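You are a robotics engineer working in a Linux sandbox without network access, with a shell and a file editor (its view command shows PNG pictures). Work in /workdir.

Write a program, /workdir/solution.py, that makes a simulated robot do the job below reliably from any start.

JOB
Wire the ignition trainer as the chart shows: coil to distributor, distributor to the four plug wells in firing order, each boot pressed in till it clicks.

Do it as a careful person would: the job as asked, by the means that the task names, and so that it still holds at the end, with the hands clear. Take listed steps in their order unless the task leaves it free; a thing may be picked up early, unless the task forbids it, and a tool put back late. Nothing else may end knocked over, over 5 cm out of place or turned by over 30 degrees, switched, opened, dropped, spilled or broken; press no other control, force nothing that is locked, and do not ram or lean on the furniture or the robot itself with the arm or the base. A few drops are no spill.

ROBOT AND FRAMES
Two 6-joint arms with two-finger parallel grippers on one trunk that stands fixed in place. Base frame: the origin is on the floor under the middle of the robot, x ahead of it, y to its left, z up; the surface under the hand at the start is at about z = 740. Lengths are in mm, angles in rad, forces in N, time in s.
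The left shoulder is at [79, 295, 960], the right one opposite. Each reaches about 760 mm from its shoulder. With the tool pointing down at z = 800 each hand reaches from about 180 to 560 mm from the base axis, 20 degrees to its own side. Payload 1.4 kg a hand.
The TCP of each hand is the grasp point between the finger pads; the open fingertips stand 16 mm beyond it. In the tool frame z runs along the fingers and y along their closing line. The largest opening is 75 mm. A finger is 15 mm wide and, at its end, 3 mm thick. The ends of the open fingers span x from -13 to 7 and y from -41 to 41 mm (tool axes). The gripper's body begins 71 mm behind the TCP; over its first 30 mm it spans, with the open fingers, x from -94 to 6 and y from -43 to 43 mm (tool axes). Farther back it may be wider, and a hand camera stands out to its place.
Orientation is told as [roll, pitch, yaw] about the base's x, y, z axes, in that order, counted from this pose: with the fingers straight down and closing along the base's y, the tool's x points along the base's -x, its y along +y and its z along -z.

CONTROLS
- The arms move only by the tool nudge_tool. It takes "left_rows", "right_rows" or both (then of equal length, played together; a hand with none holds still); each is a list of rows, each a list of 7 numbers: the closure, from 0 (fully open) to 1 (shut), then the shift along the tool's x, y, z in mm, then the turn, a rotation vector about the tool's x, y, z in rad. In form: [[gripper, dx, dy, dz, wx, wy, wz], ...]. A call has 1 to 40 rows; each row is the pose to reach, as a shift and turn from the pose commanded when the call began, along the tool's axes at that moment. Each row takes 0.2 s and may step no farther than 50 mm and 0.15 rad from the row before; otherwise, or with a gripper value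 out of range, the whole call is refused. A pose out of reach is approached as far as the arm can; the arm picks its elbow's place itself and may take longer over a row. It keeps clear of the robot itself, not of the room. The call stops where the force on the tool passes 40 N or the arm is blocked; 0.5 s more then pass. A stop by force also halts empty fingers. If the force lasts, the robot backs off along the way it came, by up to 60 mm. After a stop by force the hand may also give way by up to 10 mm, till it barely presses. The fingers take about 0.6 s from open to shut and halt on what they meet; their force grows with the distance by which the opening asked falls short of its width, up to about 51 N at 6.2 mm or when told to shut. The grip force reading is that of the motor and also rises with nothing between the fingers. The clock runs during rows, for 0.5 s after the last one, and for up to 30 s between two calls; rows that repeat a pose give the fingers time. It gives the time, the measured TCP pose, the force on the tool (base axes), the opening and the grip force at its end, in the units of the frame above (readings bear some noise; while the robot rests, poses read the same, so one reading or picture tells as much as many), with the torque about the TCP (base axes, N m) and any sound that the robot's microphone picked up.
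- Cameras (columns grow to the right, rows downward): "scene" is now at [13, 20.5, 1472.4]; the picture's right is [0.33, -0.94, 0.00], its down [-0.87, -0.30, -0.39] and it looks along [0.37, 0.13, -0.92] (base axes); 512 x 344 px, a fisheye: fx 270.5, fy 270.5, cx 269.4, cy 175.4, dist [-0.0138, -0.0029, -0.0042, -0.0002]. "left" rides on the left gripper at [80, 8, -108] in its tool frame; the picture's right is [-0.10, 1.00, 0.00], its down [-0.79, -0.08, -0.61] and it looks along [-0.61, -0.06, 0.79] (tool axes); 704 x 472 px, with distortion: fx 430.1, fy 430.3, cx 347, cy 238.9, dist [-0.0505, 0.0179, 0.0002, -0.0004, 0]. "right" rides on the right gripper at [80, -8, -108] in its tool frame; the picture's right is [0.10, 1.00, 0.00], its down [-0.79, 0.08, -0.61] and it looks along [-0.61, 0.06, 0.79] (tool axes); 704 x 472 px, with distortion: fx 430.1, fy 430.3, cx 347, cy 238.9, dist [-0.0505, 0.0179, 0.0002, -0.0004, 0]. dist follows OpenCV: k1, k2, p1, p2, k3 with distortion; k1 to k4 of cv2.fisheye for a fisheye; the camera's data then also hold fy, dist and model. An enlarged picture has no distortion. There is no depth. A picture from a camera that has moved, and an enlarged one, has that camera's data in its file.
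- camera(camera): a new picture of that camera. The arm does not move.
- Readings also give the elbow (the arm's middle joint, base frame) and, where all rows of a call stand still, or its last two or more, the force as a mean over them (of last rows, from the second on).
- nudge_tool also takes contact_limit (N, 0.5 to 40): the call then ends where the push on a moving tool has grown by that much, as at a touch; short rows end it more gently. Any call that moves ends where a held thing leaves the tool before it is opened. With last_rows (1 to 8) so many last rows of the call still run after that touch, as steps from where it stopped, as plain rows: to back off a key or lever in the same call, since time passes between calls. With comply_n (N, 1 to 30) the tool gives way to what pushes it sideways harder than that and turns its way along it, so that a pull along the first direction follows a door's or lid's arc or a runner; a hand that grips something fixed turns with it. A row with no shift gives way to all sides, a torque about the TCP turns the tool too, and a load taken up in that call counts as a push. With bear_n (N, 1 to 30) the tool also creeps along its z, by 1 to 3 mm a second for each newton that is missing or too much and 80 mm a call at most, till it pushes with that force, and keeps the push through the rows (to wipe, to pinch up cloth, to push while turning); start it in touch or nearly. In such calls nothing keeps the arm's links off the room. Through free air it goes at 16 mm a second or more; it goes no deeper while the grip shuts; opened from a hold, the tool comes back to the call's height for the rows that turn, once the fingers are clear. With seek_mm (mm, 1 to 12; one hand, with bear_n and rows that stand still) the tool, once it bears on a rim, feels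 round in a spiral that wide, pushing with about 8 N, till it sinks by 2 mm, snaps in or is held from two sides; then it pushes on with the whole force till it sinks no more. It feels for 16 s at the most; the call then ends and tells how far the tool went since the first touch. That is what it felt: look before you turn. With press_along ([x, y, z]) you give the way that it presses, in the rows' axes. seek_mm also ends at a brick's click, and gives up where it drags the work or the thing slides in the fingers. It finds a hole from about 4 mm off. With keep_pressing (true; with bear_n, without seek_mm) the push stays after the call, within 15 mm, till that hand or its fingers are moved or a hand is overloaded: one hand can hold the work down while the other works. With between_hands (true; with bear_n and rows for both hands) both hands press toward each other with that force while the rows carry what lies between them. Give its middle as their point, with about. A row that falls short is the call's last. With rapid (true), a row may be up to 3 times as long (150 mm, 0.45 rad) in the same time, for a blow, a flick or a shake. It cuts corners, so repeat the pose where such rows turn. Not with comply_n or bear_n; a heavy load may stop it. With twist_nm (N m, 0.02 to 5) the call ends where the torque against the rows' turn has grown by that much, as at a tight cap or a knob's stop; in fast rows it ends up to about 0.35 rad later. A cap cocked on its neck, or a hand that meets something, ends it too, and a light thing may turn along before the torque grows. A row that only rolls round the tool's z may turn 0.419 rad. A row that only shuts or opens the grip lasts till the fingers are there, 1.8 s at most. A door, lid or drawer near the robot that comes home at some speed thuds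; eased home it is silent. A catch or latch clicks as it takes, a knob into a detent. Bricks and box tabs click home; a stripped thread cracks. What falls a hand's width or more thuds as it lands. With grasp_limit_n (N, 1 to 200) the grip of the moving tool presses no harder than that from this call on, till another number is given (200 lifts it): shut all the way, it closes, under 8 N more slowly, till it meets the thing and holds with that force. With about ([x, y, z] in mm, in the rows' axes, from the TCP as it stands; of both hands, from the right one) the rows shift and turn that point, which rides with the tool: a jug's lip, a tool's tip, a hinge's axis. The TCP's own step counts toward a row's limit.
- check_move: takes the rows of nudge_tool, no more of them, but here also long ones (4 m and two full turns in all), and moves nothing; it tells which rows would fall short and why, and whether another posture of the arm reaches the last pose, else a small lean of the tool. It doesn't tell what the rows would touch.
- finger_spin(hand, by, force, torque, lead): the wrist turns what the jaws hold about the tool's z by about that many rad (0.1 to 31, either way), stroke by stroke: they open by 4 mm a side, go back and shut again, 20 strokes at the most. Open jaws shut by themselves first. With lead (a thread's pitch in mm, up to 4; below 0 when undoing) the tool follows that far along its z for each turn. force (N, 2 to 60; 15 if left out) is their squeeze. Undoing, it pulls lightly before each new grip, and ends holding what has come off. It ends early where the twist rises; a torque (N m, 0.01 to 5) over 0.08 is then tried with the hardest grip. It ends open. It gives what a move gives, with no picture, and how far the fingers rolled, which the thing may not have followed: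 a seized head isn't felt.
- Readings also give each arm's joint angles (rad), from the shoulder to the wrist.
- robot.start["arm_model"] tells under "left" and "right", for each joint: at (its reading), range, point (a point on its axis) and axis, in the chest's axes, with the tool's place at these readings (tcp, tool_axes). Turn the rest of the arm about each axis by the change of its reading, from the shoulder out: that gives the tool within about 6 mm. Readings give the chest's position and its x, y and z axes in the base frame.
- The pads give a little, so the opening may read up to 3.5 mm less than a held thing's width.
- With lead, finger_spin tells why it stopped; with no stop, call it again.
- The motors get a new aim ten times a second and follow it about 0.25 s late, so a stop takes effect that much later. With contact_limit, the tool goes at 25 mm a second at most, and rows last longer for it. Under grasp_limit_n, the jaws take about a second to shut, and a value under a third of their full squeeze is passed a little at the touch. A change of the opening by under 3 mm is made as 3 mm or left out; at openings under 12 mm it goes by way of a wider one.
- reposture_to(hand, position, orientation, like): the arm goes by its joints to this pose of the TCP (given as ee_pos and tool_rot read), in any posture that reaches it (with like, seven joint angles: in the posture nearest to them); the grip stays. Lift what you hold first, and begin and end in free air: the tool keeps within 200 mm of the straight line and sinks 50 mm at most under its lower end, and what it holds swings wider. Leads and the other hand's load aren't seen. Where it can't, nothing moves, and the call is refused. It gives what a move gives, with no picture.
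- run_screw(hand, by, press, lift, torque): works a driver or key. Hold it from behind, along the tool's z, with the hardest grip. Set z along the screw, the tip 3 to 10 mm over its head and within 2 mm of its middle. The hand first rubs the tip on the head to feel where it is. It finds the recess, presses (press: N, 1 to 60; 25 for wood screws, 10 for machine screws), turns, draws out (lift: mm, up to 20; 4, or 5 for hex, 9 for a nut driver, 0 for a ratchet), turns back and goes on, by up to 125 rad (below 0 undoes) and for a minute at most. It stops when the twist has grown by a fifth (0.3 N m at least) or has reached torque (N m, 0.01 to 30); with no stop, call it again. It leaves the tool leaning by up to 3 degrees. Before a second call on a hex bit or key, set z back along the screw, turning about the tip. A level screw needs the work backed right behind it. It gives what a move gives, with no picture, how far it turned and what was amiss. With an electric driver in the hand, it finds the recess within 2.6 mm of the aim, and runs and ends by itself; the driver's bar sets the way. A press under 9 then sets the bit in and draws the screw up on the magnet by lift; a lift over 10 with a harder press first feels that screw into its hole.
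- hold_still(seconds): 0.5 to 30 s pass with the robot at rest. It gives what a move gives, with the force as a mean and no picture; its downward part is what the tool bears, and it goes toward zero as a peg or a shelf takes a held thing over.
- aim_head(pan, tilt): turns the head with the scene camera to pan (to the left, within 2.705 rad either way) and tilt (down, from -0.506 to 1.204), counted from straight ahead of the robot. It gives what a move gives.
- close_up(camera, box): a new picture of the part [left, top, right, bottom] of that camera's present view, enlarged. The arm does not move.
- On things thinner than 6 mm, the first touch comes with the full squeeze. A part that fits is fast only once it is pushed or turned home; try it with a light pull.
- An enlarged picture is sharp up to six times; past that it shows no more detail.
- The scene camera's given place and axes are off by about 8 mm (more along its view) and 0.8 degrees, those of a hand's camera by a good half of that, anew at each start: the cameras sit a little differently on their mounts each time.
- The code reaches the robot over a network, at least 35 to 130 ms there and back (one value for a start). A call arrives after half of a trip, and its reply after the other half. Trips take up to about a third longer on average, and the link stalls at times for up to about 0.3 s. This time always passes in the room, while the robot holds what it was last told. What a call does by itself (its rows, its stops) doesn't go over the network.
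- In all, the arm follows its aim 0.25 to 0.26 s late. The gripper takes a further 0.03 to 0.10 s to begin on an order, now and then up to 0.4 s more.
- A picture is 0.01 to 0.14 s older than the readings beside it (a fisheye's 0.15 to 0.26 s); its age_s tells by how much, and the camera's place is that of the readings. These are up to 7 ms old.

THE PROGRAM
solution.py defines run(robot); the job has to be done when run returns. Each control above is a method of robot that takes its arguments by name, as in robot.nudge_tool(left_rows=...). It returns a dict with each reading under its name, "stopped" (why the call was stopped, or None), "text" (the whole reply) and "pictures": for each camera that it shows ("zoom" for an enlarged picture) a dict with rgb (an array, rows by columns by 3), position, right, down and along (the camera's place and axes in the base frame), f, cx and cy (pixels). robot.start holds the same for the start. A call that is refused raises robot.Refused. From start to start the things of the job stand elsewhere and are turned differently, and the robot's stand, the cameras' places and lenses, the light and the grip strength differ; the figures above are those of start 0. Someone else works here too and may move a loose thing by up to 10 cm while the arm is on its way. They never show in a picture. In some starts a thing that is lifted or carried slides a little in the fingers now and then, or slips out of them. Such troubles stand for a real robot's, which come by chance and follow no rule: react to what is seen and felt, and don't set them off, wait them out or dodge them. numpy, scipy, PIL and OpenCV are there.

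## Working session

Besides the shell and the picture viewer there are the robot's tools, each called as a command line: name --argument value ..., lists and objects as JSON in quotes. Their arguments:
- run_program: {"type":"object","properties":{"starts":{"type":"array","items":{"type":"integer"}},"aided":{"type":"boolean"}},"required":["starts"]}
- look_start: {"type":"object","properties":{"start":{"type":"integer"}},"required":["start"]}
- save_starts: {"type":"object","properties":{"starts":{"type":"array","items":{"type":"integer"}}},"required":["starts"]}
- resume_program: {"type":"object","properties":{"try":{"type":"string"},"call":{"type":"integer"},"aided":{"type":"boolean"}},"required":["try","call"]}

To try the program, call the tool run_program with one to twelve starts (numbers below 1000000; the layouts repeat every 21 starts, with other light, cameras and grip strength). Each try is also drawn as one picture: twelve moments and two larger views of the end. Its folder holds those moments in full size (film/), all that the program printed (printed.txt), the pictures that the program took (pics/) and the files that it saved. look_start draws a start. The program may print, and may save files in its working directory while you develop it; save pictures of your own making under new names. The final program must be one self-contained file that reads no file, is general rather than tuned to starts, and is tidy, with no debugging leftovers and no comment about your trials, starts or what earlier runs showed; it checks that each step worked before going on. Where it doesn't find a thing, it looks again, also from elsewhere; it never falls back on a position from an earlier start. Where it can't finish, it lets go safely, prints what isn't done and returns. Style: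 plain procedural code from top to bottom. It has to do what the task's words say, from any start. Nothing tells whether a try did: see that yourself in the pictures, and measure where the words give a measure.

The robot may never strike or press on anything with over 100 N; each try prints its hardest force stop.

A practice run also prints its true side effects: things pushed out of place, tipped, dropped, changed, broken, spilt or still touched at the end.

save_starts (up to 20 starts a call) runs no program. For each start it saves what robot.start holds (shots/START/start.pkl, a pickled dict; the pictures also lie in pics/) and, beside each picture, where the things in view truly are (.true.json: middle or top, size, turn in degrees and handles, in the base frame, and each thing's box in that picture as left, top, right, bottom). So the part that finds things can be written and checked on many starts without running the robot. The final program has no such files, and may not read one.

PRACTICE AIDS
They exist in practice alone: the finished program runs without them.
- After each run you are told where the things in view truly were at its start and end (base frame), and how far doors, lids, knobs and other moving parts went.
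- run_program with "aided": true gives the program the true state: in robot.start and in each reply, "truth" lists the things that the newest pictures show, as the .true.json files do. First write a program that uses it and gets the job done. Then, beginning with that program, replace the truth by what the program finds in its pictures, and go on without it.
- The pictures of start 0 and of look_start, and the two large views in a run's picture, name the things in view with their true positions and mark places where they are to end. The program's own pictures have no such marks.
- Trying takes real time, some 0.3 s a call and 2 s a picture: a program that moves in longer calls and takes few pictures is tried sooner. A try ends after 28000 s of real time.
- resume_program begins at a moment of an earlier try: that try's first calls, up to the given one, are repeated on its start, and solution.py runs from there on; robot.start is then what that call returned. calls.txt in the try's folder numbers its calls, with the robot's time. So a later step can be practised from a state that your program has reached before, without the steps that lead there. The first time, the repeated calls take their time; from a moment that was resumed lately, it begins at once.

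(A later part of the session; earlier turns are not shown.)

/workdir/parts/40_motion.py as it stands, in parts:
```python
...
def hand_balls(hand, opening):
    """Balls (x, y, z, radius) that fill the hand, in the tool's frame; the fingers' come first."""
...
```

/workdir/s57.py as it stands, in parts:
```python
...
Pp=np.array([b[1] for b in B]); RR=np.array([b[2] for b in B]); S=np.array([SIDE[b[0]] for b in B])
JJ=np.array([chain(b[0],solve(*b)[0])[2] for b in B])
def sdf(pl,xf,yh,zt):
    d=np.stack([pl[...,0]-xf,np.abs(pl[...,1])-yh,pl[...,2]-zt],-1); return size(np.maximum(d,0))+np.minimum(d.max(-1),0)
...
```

```bash
cd /workdir && cat parts/50_setup* inject.py devlog.py; cat s58.py | head -80
```

```text
# ---------------------------------------------------------------- getting to know the place

HEAD_POSES = ((0, 1.1), (0.2, 1.0), (-0.2, 1.15))


def look_anew(job):
    """Turn the head to its next pose, and find the trainer in its view. Once found, the trainer fixes the world."""
    for _ in HEAD_POSES:
        pan, tilt = next(job.head_poses)
        job.reply = ask(job, job.robot.aim_head, pan=pan, tilt=tilt)
        send(job, {"left": np.array([job.arms["left"].aim])})
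        whole = scene_picture(job)
        rough = np.r_[job.site.origin[:2], job.site.yaw] if job.site else spot_trainer(whole)
        cams = [scene_picture(job, to_world(site_at(rough), (0, y, 800))) for y in (30, -160, -350)]
        values, fit = fit_trainer(cams, rough, job.seated, known=bool(job.site))
        log("trainer", values, fit, keep=cams)
        if fit > 0.4:
            job.site, job.scene_error = job.site or site_at(values), job.scene_error + values[3:]
            return
    raise Trouble("the trainer was not found")


# Views for each arm's calibration: the point looked at (trainer's frame), the tool's azimuth
# and tilt, and the distance.
CALIBRATION_VIEWS = {
    "left": (((0, -30, 800), -0.3, 0.3, 340), ((0, 20, 820), 0.5, 0.7, 260), ((0, 20, 820), -1.2, 0.5, 250),
             ((0, -40, 820), -0.5, 0.85, 230), ((-20, 60, 790), 1.3, 0.15, 270)),
    "right": (((0, -300, 790), 0.2, 0.3, 340), ((0, -370, 790), -0.5, 0.6, 250), ((0, -330, 790), 1.3, 0.4, 260),
              ((0, -60, 810), 0.8, 0.8, 250), ((-20, -380, 780), -1.3, 0.15, 270)),
}


def calibrate(job, hand):
    """Tie the arm's readings to the world by looking at the trainer from several postures."""
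    arm, good, mounted = job.arms[hand], 0, False
    for point, azimuth, tilt, distance in CALIBRATION_VIEWS[hand]:
        R = tool_axes(azimuth + job.site.yaw, tilt)
        places = (to_world(job.site, point) - R @ mount(hand, arm.errors)[0]
                  - np.arange(distance, distance + 200, 20)[:, None] * (R @ unit([-0.38, 0, 0.92])))
        q, room = reach(job, hand, places, R[None])
        usable = (room > 0.08) & (np.minimum(*room_around(job, hand, q)) > 45)
        if not usable.any():
            log("no view", hand, point)
            continue
        travel(job, hand, places[usable.argmax()], R)
        picture = hand_picture(job, hand)
        if not mounted:
            errors, cov, fit = find_mount(hand, picture, opening_of(job, hand), arm.errors, arm.cov)
            mounted = fit > 0.75
            log("mount", hand, errors[13:16], fit)
            if not mounted:
                continue
            arm.errors, arm.cov = errors, cov
            picture = hand_picture(job, hand)
        cam, errors, cov, fit = learn_from(hand, [picture], lambda eye: trainer_outline(job.site, eye),
                                           arm.errors, arm.cov)
        log("view", hand, fit, cam["position"] - hand_camera(hand, picture, arm.errors)["position"], keep=cam)
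        if fit > 0.45:
            arm.errors, arm.cov, good = errors, cov, good + 1
    if good < 2:
        raise Trouble(f"the {hand} arm could not be calibrated")
    arm.calibration = arm.errors.copy(), arm.cov.copy()


def new_job(robot):
    """What is known of the robot, the trainer and the leads."""
    return SimpleNamespace(robot=robot, reply=robot.start, arms={hand: new_arm(robot.start, hand) for hand in SIDE},
                           head_poses=itertools.cycle(HEAD_POSES), scene=None, scene_error=np.zeros(6), site=None,
                           lying={}, tried=[], laid=0, heard=set(), seated=set())
import os as _os
_PLANS={0:{'coil lead':'hoist','lead 1':'second','lead 3':'left','lead 4':'hoist','lead 2':'pass'},
        1:{'coil lead':'second','lead 1':'hoist','lead 3':'second','lead 4':'right','lead 2':'hoist'},
        2:{'coil lead':'left','lead 1':'right','lead 3':'hoist','lead 4':'second','lead 2':'second'},
        3:{'coil lead':'right','lead 1':'left','lead 3':'right','lead 4':'left','lead 2':'right'}}
_PLAN={}
def _drop(job,hand,what):
    arm=job.arms[hand]
    if not arm.held or _PLAN.get(arm.lead)!=what: return
    del _PLAN[arm.lead]; log('INJECT',arm.lead,what,hand); print('inject',arm.lead,what)
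    held,arm.held=arm.held,None
    set_fingers(job,hand,50); job.reply=job.robot.hold_still(seconds=1.5); set_fingers(job,hand,0); arm.held=held
    send(job,{hand:np.array([arm.aim])})
    log('INJECT did not fall',opening_of(job,hand))
_hoist,_carry=hoist,carry
def hoist(job,hand,places,side):
    r=_hoist(job,hand,places,side)
    if job.arms[hand].sound: _drop(job,hand,'hoist')
    return r
def carry(job,poses):
    _carry(job,poses)
    if len(poses)==2:
        for h in SIDE: _drop(job,h,h)
    elif sum(bool(a.held) for a in job.arms.values())==1:
        h=next(iter(poses)); _drop(job,h,'pass' if (h,job.arms[h].lead)==('left',PASSED_ON) else 'second')
def main(robot):
    k=int(round(robot.start['left_ee_pos'][0]*10))%4
    import re
    m=re.search(r'start(\d+)',_os.getcwd()); log('cwd',_os.getcwd(),m)
    if m: k=int(m.group(1))%4
    _PLAN.update(_PLANS[k]); log('PLAN',k)
    do_job(new_job(_Spy(robot)))


import sys as _sys, pickle as _pickle, time as _time
_sys.path.insert(0,'/workdir')
np.set_printoptions(precision=2,suppress=True,linewidth=200)
_LOG=open('log.txt','w'); _N=[0]; _JOB=[None]
def _strip(o):
    if isinstance(o,dict): return {k:_strip(v) for k,v in o.items() if k not in('smooth','tones')}
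    if isinstance(o,(list,tuple)): return [_strip(v) for v in o]
    return o
def log(*a,keep=None):
    tag=''
    if keep is not None:
        tag=f'[k{len(_KEPT)}]'; _pickle.dump(_strip(keep),open(f'k{len(_KEPT)}.pkl','wb')); _KEPT.append(0)
    print(f'{_N[0]:4d}',*[round(float(v),2) if isinstance(v,(float,np.floating)) else v for v in a],tag,file=_LOG,flush=True)
_KEPT=[]
class _Spy:
    def __init__(s,r): s._r=r; s.start=r.start; s.Refused=r.Refused
    def __getattr__(s,n):
        def f(**k):
            _N[0]+=1; r=getattr(s._r,n)(**k)
            if 'left_ee_pos' in r:
                ex=[l for l in r['text'].split('\n') if not l.startswith(('left_','right_','chest','head','time','left joints allow','right joints allow','stops so far'))]
                if ex or r['stopped']: log('  !',n,r['stopped'],ex)
            return r
        return f
def checkpoint(job,name):
    d={k:v for k,v in vars(job).items() if k not in('robot','head_poses')}; _pickle.dump((_N[0],_strip(d)),open(f'cp_{name}.pkl','wb')); log('CHECKPOINT',name)
def restore(robot,path):
    n,d=_pickle.load(open(path,'rb')); _N[0]=n; j=new_job(robot); d.pop('reply')
    for h in SIDE: d['arms'][h]=SimpleNamespace(**{**vars(j.arms[h]),**vars(d['arms'][h])})
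    vars(j).update(d); j.seated=set(j.seated); return j
def run(robot):
    import traceback
    try: main(robot)
    except Exception: log(traceback.format_exc()[-900:]); print('EXCEPTION')
def truth(job,pat='boot',cam='scene'):
    r=job.robot.camera(camera=cam); T=r.get('truth') or []
    T=T.get('things',T) if isinstance(T,dict) else T
    return [t for t in T if pat in t['name']]
def where(job,hand,socket,tag):
    b=held_boot(job,hand); way=way_into(job,socket); d=b.tip-mouth_of(job,socket)
    log(' ',socket,tag,np.array([d@way,d@np.cross(UP,way),d[2]]),'tilt',np.degrees([b.axis@way,b.axis@np.cross(UP,way)]).round(1),'wind',np.round(1000*(job.arms[hand].aim-readings(job,hand))).astype(int),'droop',np.round(1000*job.arms[hand].slack[:,0]).astype(int),round(job.reply['time']))
exec(open('s57.py').read().split('rng=np')[0])
v=np.r_[159,438,863,31,29,-76,22,-76,24,-14,22,-76,24,-44,0,-130,27,95,0,-115,12,45,0,-110,6]
g,i=gaps(v,True); print(np.percentile(g,[0,5,25,50,75,95,100]))
hb=np.vstack([hand_balls('left',31)[:24],v[5:].reshape(-1,4),v[5:].reshape(-1,4)*(1,-1,1,1)])
for k in list(np.argsort(g)[:16])+list(np.argsort(-g)[:16]):
    pl=Pp[k]+RR[k]@hb[i[k],:3] if i[k]<len(hb) else JJ[k,3+i[k]-len(hb)]
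    print('%5.1f'%g[k],i[k],pl.round(),Pp[k].round(),RR[k][:,2],RR[k][:,0],JJ[k,4].round())
```

```bash
cd /workdir && cat s57.py; cat parts/30_trainer.py | sed -n 1,60p; ./lg.sh 048_start16 2>/dev/null | tail -30 | cut -c1-260; cat lg.sh
```

```text
from P import *
from scipy.optimize import least_squares
B=load('bound.pkl')
Pp=np.array([b[1] for b in B]); RR=np.array([b[2] for b in B]); S=np.array([SIDE[b[0]] for b in B])
JJ=np.array([chain(b[0],solve(*b)[0])[2] for b in B])
def sdf(pl,xf,yh,zt):
    d=np.stack([pl[...,0]-xf,np.abs(pl[...,1])-yh,pl[...,2]-zt],-1); return size(np.maximum(d,0))+np.minimum(d.max(-1),0)
def gaps(v,detail=False):
    xf,yh,zt,op,rw=v[:5]; hb=hand_balls('left',op)[:24]
    fr=v[5:].reshape(-1,4); hb=np.vstack([hb,fr,fr*(1,-1,1,1)])
    pl=Pp[:,None]+np.einsum('nij,kj->nki',RR,hb[:,:3]); pl=np.concatenate([pl,JJ[:,3:5]],1); r=np.r_[hb[:,3],rw,rw]
    g=sdf(pl,xf,yh,zt)-r
    return (g.min(1),g.argmin(1)) if detail else g.min(1)
rng=np.random.default_rng(0); res=[]
for t in range(40):
    v0=np.r_[165,450,rng.uniform(820,900),31,30,-80,30,-85,20,-10,30,-85,20,-44,10,-128,30,84,0,-113,15,45,0,-110,10]
    v1=v0+rng.normal(size=len(v0))*np.r_[5,20,0,0,5,[12,12,12,5]*5]
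    r=least_squares(lambda v:np.r_[gaps(v),(v-v0)*0.03],v1,loss='soft_l1',f_scale=2,max_nfev=150); res.append((r.cost,r.x))
for c,x in sorted(res,key=lambda e:e[0])[:4]:
    g,i=gaps(x,True); print(round(c),x[:5],np.percentile(g,[0,5,50,95,100])); print(x[5:].reshape(-1,4).round().tolist(),np.bincount(i))


# ---------------------------------------------------------------- the trainer

# Solids are upright blocks with round corners: middle (x, y), half sizes, corner radius and top.
TRAINER_SOLIDS = np.array(
    [(0, -153, 72, 306, 0, 746), (0, -258, 34, 160, 10, 790), (0, 0, 0, 0, 48, 819), (0, 104, 0, 0, 26, 826)]
    + [(x, y, 0, 0, 16 if "well" in name else 10, z) for name, (x, y, z) in SOCKETS.items()], float)
RING = np.linspace(0, 2 * np.pi, 12, endpoint=False)


def gap_to(solids, points):
    beside = size(np.maximum(np.abs(points[..., None, :2] - solids[:, :2]) - solids[:, 2:4], 0)) - solids[:, 4]
    return np.maximum(beside, points[..., None, 2] - solids[:, 5]).min(-1)


def to_world(site, points):
    return np.asarray(points, float) @ site.axes.T + site.origin


def to_trainer(site, points):
    return (points - site.origin) @ site.axes


def with_boots(seated):
    """The trainer's solids with the boots that are in these sockets."""
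    boots = [(x, y, 0, 0, BOOT_RADIUS, z + (50 if "well" in name else 36))
             for name, (x, y, z) in SOCKETS.items() if name in seated]
    return np.vstack([TRAINER_SOLIDS, *boots])


def socket_outline(name, eye, empty, count):
    """A socket's edges as seen from the eye, in the trainer's frame, with count samples on a short edge."""
    bore, rim, wall = {"well": (5.9, 13.5, 15.6), "coil": (4.3, 8.1, 10.3)}.get(name[:4], (4.3, 7.3, 9.4))
    mouth = np.array(SOCKETS[name], float)
    sight, fan = unit(eye - mouth), np.linspace(0.5, 1.2, count)
    parts, rims = [flanks(eye, mouth - 2 * UP, mouth - 10 * UP, wall, ANY, count)], []
    angles = np.arctan2(sight[1], sight[0]) + np.r_[-fan, fan]
    if empty:
        rims.append(arc(mouth, rim, ANY, angles + np.pi * (sight[2] > 0)))
    if empty and sight[2] > 0.08:
        ring = np.linspace(0, 2 * np.pi, 3 * count, endpoint=False)
        parts.append(arc(mouth, bore, DARK if "well" in name else ANY, ring))
    if "well" not in name:
        rims.append(arc(mouth - 1.2 * UP, wall, ANY, angles[::2]))
        rims.append(arc(mouth, rim, ANY, angles[1::2]) if empty else arc(mouth, 8.9, -DARK, angles[1::2]))
    for edges in rims if sight[2] < 0.4 else ():
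        edges[:, 2] = UP
        parts.append(edges)
    return np.concatenate(parts)


def trainer_outline(site, eye, seated=(), target=None):
    """The trainer's edges that can be seen from the eye, in the world; those of a target socket more densely."""
    eye, parts = to_trainer(site, eye), []
    blocks = ((PLATE, TABLE, DARK, (50, 30, 14, 14)),  # the plate, its name tag and the cover's flange
              ((-69.2, -54.9, -353.1, -162.9, 746), 746, -DARK, (12, 12, 5, 5)),
              ((-50.2, 50.2, -434.9, -80.7, 753), 746, -DARK, (20, 0, 8, 8)))
    for (near, far, right, left, top), foot, tone, counts in blocks:
        sides = (((near, right), (near, left), -X), ((far, right), (far, left), X),
 516 STEP lead 4 [] 954.2 
 516 CHECKPOINT begin4516 
 522 survey ['l0.8:21.0', 'l1.0:41.0', 's0.9:21.0', 's0.9:41.0'] {} [k130]
 522 option right long [ 215.35 -402.78  749.01] 1.07 13.56 1.0 0.97 0.31 
 522 option right long [ 215.35 -402.78  749.01] 1.57 21.17 1.0 0.97 0.31 
 522 option right long [ 215.35 -402.78  749.01] -1.57 21.98 1.0 0.97 0.31 
 522 option left short [206.91 304.81 749.01] 1.07 12.57 1.0 0.9 0.6 
 522 option left short [206.91 304.81 749.01] 1.57 19.59 1.0 0.9 0.6 
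 522 option left short [206.91 304.81 749.01] -1.57 20.58 1.0 0.9 0.6 
 522 option right short [206.91 304.81 749.01] -1.1 27.57 1.0 0.9 0.6 
 525 lying left 0.97 [-3.84  2.23 -2.04] [0.   1.   0.03] [-0.  1.  0.] [k131]
 526   ! nudge_tool None ["left hand out of reach, approached as far as the arm can: row 2 (row 2: the arm would meet the robot's body; short by 11.0 mm and 0.0 rad)"] 
 528   ! nudge_tool None ["left hand out of reach, approached as far as the arm can: row 1 (row 1: the arm would meet the robot's body; short by 11.0 mm and 0.017 rad)"] 
 530   ! nudge_tool None ["left hand out of reach, approached as far as the arm can: row 1 (row 1: the arm would meet the robot's body; short by 7.0 mm and 0.017 rad)"] 
 531 at grip [  0.86   2.89 -60.43] [-0.01 -0.01 -0.  ] 
 534   ! nudge_tool None ["left hand out of reach, approached as far as the arm can: row 1 (row 1: the arm would meet the robot's body; short by 7.0 mm and 0.017 rad)"] 
 536 TROUBLE the left hand has missed a boot [k132]
 536 STEP lead 4 [] 985.7 
 536 CHECKPOINT begin4536 
 542 survey ['l1.0:41.0', 'l0.8:21.0', 's0.8:21.0', 's0.9:41.0'] {} [k133]
 542 option right long [ 215.33 -402.77  749.01] 1.07 13.59 1.0 0.96 0.31 
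 542 option right long [ 215.33 -402.77  749.01] 1.57 21.2 1.0 0.96 0.31 
 542 option right long [ 215.33 -402.77  749.01] -1.57 22.02 1.0 0.96 0.31 
 542 option left short [206.89 304.82 749.01] 1.07 15.69 1.0 0.91 0.62 
 542 option left short [206.89 304.82 749.01] 1.57 22.72 1.0 0.91 0.62 
 542 option left short [206.89 304.82 749.01] -1.57 23.71 1.0 0.91 0.62 
 542 option right short [206.89 304.82 749.01] -1.1 30.71 1.0 0.91 0.62 
 544   ! nudge_tool None ["right hand out of reach, approached as far as the arm can: row 33 (row 33: the arm would meet the robot's body; short by 6.0 mm and 0.07 rad)"]
 546 TROUBLE the right arm was stopped on its way [k134]
 550 END 1015.9 {'snap'} [k135]
#!/bin/sh
for d in $(ls -d runs/$1*); do echo "== $d"; grep -v "${2:-trainer\| aim\|hanging\|spot\|opening\|carry\| low \| above\|hover\|held [lr][a-z]* 0.[789]}" $d/log.txt | cut -c1-${3:-170}; done
```

```bash
cd /workdir && timeout 300 python s58.py; cat s54.py | head -40; cat s56.py | head -30
```

```text
[-20.96  -7.34  -1.52   0.43   2.61   9.5   39.67]
-21.0 12 [140. 118. 756.] [163. 117. 755.] [-0.69 -0.33 -0.65] [ 0.11 -0.93  0.35] [273. 213. 847.]
-17.1 0 [143. 295. 756.] [166. 296. 756.] [-0.64  0.12 -0.76] [-0.18 -0.98 -0.  ] [281. 319. 882.]
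-16.1 12 [145. 320. 753.] [168. 318. 756.] [-0.58 -0.33 -0.75] [-0.01 -0.91  0.41] [265. 413. 862.]
-14.9 12 [146. 372. 756.] [169. 370. 756.] [-0.64 -0.03 -0.77] [ 0.05 -1.   -0.  ] [273. 419. 884.]
-14.9 1 [ 146. -371.  752.] [ 165. -360.  757.] [-0.54  0.02 -0.84] [-0.7   0.55  0.46] [ 286. -388.  876.]
-14.6 0 [146. 276. 754.] [169. 274. 756.] [-0.58 -0.18 -0.79] [-0.34 -0.83  0.43] [280. 340. 869.]
-13.1 27 [158. 362. 861.] [242. 296. 757.] [ 0.39  0.18 -0.91] [-0.42  0.91 -0.  ] [196. 226. 908.]
-12.6 12 [148. -96. 753.] [ 171. -102.  757.] [-0.54  0.08 -0.84] [-0.14 -0.99 -0.  ] [266. -71. 896.]
-12.0 0 [148. 181. 749.] [169. 175. 757.] [-0.45 -0.21 -0.87] [-0.62 -0.62  0.47] [271. 237. 880.]
-11.2 13 [150. 223. 754.] [173. 224. 756.] [-0.57  0.04 -0.82] [0.08 1.   0.  ] [265. 173. 892.]
-10.4 13 [151. 415. 751.] [173. 415. 756.] [-0.49  0.38 -0.78] [0.01 0.9  0.43] [255. 313. 867.]
 -9.5 12 [151. 401. 752.] [174. 398. 757.] [-0.47 -0.   -0.88] [ 0.01 -1.    0.  ] [251. 443. 904.]
 -9.5 0 [148. 430. 755.] [171. 432. 756.] [-0.6   0.07 -0.8 ] [-0.11 -0.99  0.  ] [275. 465. 889.]
 -9.5 12 [152. 319. 752.] [174. 316. 757.] [-0.46  0.   -0.89] [-0.01 -1.   -0.  ] [251. 360. 904.]
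 -7.5 30 [176. 313. 864.] [221. 359. 816.] [ 0.36  0.46 -0.81] [-0.13  0.89  0.44] [168. 244. 932.]
 -7.4 29 [ 176. -327.  788.] [ 207. -227.  757.] [ 0.    0.48 -0.88] [0.12 0.87 0.48] [ 201. -345.  881.]
 39.7 2 [ 201. -397.  859.] [ 211. -403.  874.] [-0.04 -0.82 -0.57] [-0.93 -0.17  0.31] [ 258. -259.  955.]
 36.0 30 [195. 250. 911.] [249. 298. 875.] [ 0.63  0.37 -0.68] [-0.51  0.86 -0.  ] [166. 198. 988.]
 24.0 27 [ 92. 389. 899.] [165. 489. 816.] [ 0.69  0.04 -0.73] [ 0.06 -1.   -0.  ] [ 49. 526. 936.]
 22.9 30 [180. 165. 905.] [231. 220. 875.] [ 0.63  0.46 -0.63] [-0.59  0.81 -0.  ] [152. 107. 979.]
 17.7 4 [174. 287. 878.] [195. 288. 877.] [ 0.37 -0.04 -0.93] [-0.12 -0.99 -0.  ] [ 139.  339. 1032.]
 16.4 27 [187. 376. 845.] [263. 468. 756.] [ 0.63 -0.02 -0.77] [-0.03 -1.   -0.  ] [159. 516. 885.]
 13.5 29 [187. 170. 888.] [210. 277. 875.] [ 0.44  0.54 -0.72] [-0.38  0.84  0.4 ] [154. 151. 978.]
 11.6 25 [195. 314. 857.] [233. 257. 816.] [ 0.48 -0.47 -0.74] [-0.7  -0.71 -0.  ] [184. 367. 939.]
 11.5 24 [ 194. -368.  852.] [ 212. -470.  815.] [-0.49 -0.6  -0.63] [ 0.52 -0.78  0.34] [ 271. -335.  904.]
 10.7 24 [194. 330. 861.] [198. 250. 786.] [-0.54 -0.21 -0.82] [ 0.37 -0.93 -0.  ] [271. 327. 922.]
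 10.6 24 [194. 313. 823.] [200. 210. 785.] [-0.47 -0.51 -0.72] [ 0.33 -0.86  0.39] [265. 333. 888.]
 10.4 29 [193. 185. 823.] [209. 287. 785.] [-0.45  0.56 -0.7 ] [0.43 0.82 0.38] [265. 158. 884.]
 10.2 24 [193. 395. 827.] [197. 311. 756.] [-0.6  -0.31 -0.74] [ 0.46 -0.89 -0.  ] [276. 402. 879.]
 10.1 12 [171. 361. 752.] [193. 369. 756.] [-0.37 -0.55 -0.75] [ 0.38 -0.83  0.41] [237. 496. 863.]
  9.7 10 [177. 334. 876.] [198. 332. 818.] [-0.15 -0.03 -0.99] [ 0.21 -0.98 -0.  ] [213. 380. 982.]
  9.5 29 [193. 376. 853.] [179. 478. 815.] [-0.56  0.41 -0.72] [0.15 0.91 0.39] [266. 370. 918.]
from P import *
import re,collections
D=load('runs/050_start16/probe.pkl'); B=[]; c=collections.Counter()
for hand,ps,R,room,t in D:
    m=re.search(r'\(row (\d+): (.*?);',t); c[m.group(2) if m else 'ok']+=1
    if not m or 'body' not in m.group(2): continue
    k=int(m.group(1))-2
    if k<1 or room[k]<0.02: continue
    B.append((hand,ps[k]+2*X,R))
print(c,len(B))
pickle.dump(B,open('bound.pkl','wb'))
J=SimpleNamespace(arms={h:SimpleNamespace(errors=np.zeros(19)) for h in SIDE})
rows=[]
for hand,p,R in B:
    q=solve(hand,p,R)[0]; pl,r=arm_balls(J,hand,q,30); g=gap_to(STAND,pl)-r; i=g.argmin()
    rows.append((g[i],i,len(r),*pl[i],*p,R[0,2]))
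rows=np.array(rows); print(np.percentile(rows[:,0],[0,5,25,50,75,95,100]))
for i in np.unique(rows[:,1]):
    m=rows[rows[:,1]==i]; print(int(i),len(m),np.percentile(m[:,0],[0,25,50,75,100]), 'z',np.percentile(m[:,5],[0,50,100]))
print(np.c_[np.arange(33),hand_balls('left',30)][22:])
print(rows[np.argsort(-rows[:,0])[:12]])
from P import *
B=load('bound.pkl'); rows=[]
for hand,p,R in B:
    if abs(R[0,0])<0.25 and p[2]<800: rows.append((np.arcsin(R[0,2]),p[0],SIDE[hand]*p[1],p[2],R[0,0],SIDE[hand]*R[1,2],SIDE[hand]*R[1,0]))
for r in sorted(rows): print(np.array(r))
```

```bash
cd /workdir && cat > s59.py <<'EOF'
exec(open('s57.py').read().split('rng=np')[0])
def G(extra,xf,zt,yh=438,ra=38):
    hb=np.vstack([hand_balls('left',31),*extra]) if len(extra) else hand_balls('left',31)
    out=[]
    for k in range(len(Pp)):
        h=hb*(1,S[k],1,1)
        pl=np.vstack([Pp[k]+h[:,:3]@RR[k].T,JJ[k,3:5]]); r=np.r_[h[:,3],ra,ra]
        g=sdf(pl,xf,yh,zt)-r; out.append((g.min(),g.argmin()))
    return np.array(out)
corner=[(x,y,z,5) for x in(-89,1) for y in(-38,38) for z in (-76,)]
for name,e in(('none',[]),('corner',corner)):
  for xf,zt in((165,900),(160,865),(163,875)):
    g=G(e,xf,zt); print(name,xf,zt,np.percentile(g[:,0],[0,5,25,50,75,95,100]).round(1))
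g=G(corner,163,870)
low=Pp[:,2]<800
print('low',np.percentile(g[low,0],[0,5,25,50,75,95,100]).round(1))
for i in np.unique(g[:,1]): m=g[:,1]==i; print(int(i),m.sum(),np.percentile(g[m,0],[0,25,50,75,100]).round(1))
for k in np.argsort(-g[:,0])[:14]: print(g[k].round(1),Pp[k].round(),RR[k][:,2].round(2),RR[k][:,0].round(2),JJ[k,2:5].round().tolist())
EOF
python s59.py
```

```text
none 165 900 [-47.9 -32.4 -19.5  -9.3  -4.2   4.7  31.5]
none 160 865 [-22.  -12.7  -5.   -0.9   2.6  12.7  38.4]
none 163 875 [-25.  -18.9 -10.3  -5.1  -1.2   7.2  34. ]
corner 165 900 [-47.9 -32.4 -19.5  -9.3  -4.4   1.7  29.7]
corner 160 865 [-22.  -12.7  -5.   -1.    1.6   9.4  38.4]
corner 163 875 [-25.  -18.9 -10.4  -5.1  -1.7   4.8  34. ]
low [-25.  -17.8 -10.9  -5.   -1.8   3.6   8.8]
0 12 [-21.1 -16.7  -5.   -3.2   0.6]
1 12 [-9.7 -6.4 -5.  -3.6  0.7]
2 1 [-10.1 -10.1 -10.1 -10.1 -10.1]
3 5 [-5.2 -5.  -4.6 -4.1 -1.2]
4 1 [10.1 10.1 10.1 10.1 10.1]
5 2 [-6.4 -5.4 -4.3 -3.3 -2.2]
6 1 [-2.4 -2.4 -2.4 -2.4 -2.4]
9 2 [-4.1  5.6 15.4 25.1 34.8]
10 7 [-6.2 -2.1 -1.8 -1.4  2.9]
11 16 [-6.  -3.3 -2.5 -1.  15.9]
12 14 [-25.  -13.5  -8.6  -4.7  -1.5]
13 27 [-16.6  -6.3  -4.8  -2.    0.3]
14 1 [-11.3 -11.3 -11.3 -11.3 -11.3]
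15 9 [-8.2 -6.  -4.9 -3.4 -0.6]
16 2 [-5.5 -5.4 -5.3 -5.1 -5. ]
17 1 [6.2 6.2 6.2 6.2 6.2]
19 2 [3.8 4.8 5.8 6.8 7.9]
23 1 [3.2 3.2 3.2 3.2 3.2]
24 21 [-6.7 -5.1 -3.6 -1.8  9. ]
25 3 [-10.3  -9.   -7.7  -4.9  -2. ]
26 4 [-9.9 -7.3 -6.  -4.9 -3.1]
27 2 [-14.4  -9.4  -4.3   0.7   5.7]
28 24 [-14.7 -11.   -8.6  -4.4  -0.4]
29 13 [-5.4 -5.  -4.7 -4.1  3.8]
30 12 [-18.9 -15.3 -13.2 -12.   -7.2]
31 2 [-10.5  -7.6  -4.7  -1.8   1.2]
32 19 [-19.1 -14.4  -7.6  -4.3   4. ]
33 35 [-5.6 -2.3 -0.5  1.9  8.5]
34 15 [-8.4 -1.4  3.7  6.4  8.8]
35 10 [-9.9 -3.5 -2.  -0.8 27.8]
36 5 [-6.7 -5.9 -3.6  0.   1.7]
38 24 [-17.4 -15.9 -14.6 -10.   -6.2]
[34.8  9. ] [ 211. -403.  874.] [-0.04 -0.82 -0.57] [-0.93 -0.17  0.31] [[126.0, -286.0, 1220.0], [283.0, -254.0, 1025.0], [258.0, -259.0, 955.0]]
[27.8 35. ] [249. 298. 875.] [ 0.63  0.37 -0.68] [-0.51  0.86 -0.  ] [[2.0, 355.0, 1204.0], [151.0, 212.0, 1059.0], [166.0, 198.0, 988.0]]
[15.9 11. ] [231. 220. 875.] [ 0.63  0.46 -0.63] [-0.59  0.81 -0.  ] [[80.0, 259.0, 1223.0], [159.0, 92.0, 1051.0], [152.0, 107.0, 979.0]]
[10.1  4. ] [195. 288. 877.] [ 0.37 -0.04 -0.93] [-0.12 -0.99 -0.  ] [[-107.0, 218.0, 1125.0], [118.0, 328.0, 1102.0], [139.0, 339.0, 1032.0]]
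[ 9. 24.] [225. 240. 818.] [ 0.15 -0.05 -0.99] [ 0.29  0.96 -0.  ] [[21.0, 329.0, 1215.0], [178.0, 213.0, 1055.0], [187.0, 206.0, 982.0]]
[ 9. 24.] [210. 277. 875.] [ 0.44  0.54 -0.72] [-0.38  0.84  0.4 ] [[69.0, 286.0, 1224.0], [165.0, 132.0, 1049.0], [154.0, 151.0, 978.0]]
[ 8.8 34. ] [198. 250. 786.] [-0.54 -0.21 -0.82] [ 0.37 -0.93 -0.  ] [[186.0, 316.0, 1201.0], [312.0, 332.0, 983.0], [271.0, 327.0, 922.0]]
[ 8.7 34. ] [197. 311. 756.] [-0.6  -0.31 -0.74] [ 0.46 -0.89 -0.  ] [[229.0, 379.0, 1165.0], [321.0, 423.0, 934.0], [276.0, 402.0, 879.0]]
[ 8.5 33. ] [ 212. -470.  815.] [-0.49 -0.6  -0.63] [ 0.52 -0.78  0.34] [[200.0, -324.0, 1194.0], [309.0, -342.0, 967.0], [271.0, -335.0, 904.0]]
[ 8.2 34. ] [200. 210. 785.] [-0.47 -0.51 -0.72] [ 0.33 -0.86  0.39] [[220.0, 326.0, 1182.0], [309.0, 340.0, 947.0], [265.0, 333.0, 888.0]]
[ 7.9 19. ] [179. 478. 815.] [-0.56  0.41 -0.72] [0.15 0.91 0.39] [[181.0, 341.0, 1201.0], [300.0, 382.0, 983.0], [266.0, 370.0, 918.0]]
[ 7.5 33. ] [223. 407. 876.] [ 0.45  0.39 -0.8 ] [-0.    0.9   0.44] [[-133.0, 295.0, 1115.0], [111.0, 301.0, 1054.0], [148.0, 302.0, 990.0]]
[ 7.4 24. ] [227.  61. 818.] [ 0.19 -0.06 -0.98] [0.3  0.95 0.  ] [[99.0, 215.0, 1214.0], [179.0, 37.0, 1054.0], [183.0, 28.0, 981.0]]
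[ 7.3 33. ] [209. 287. 785.] [-0.45  0.56 -0.7 ] [0.43 0.82 0.38] [[215.0, 192.0, 1163.0], [308.0, 129.0, 937.0], [265.0, 158.0, 884.0]]
```

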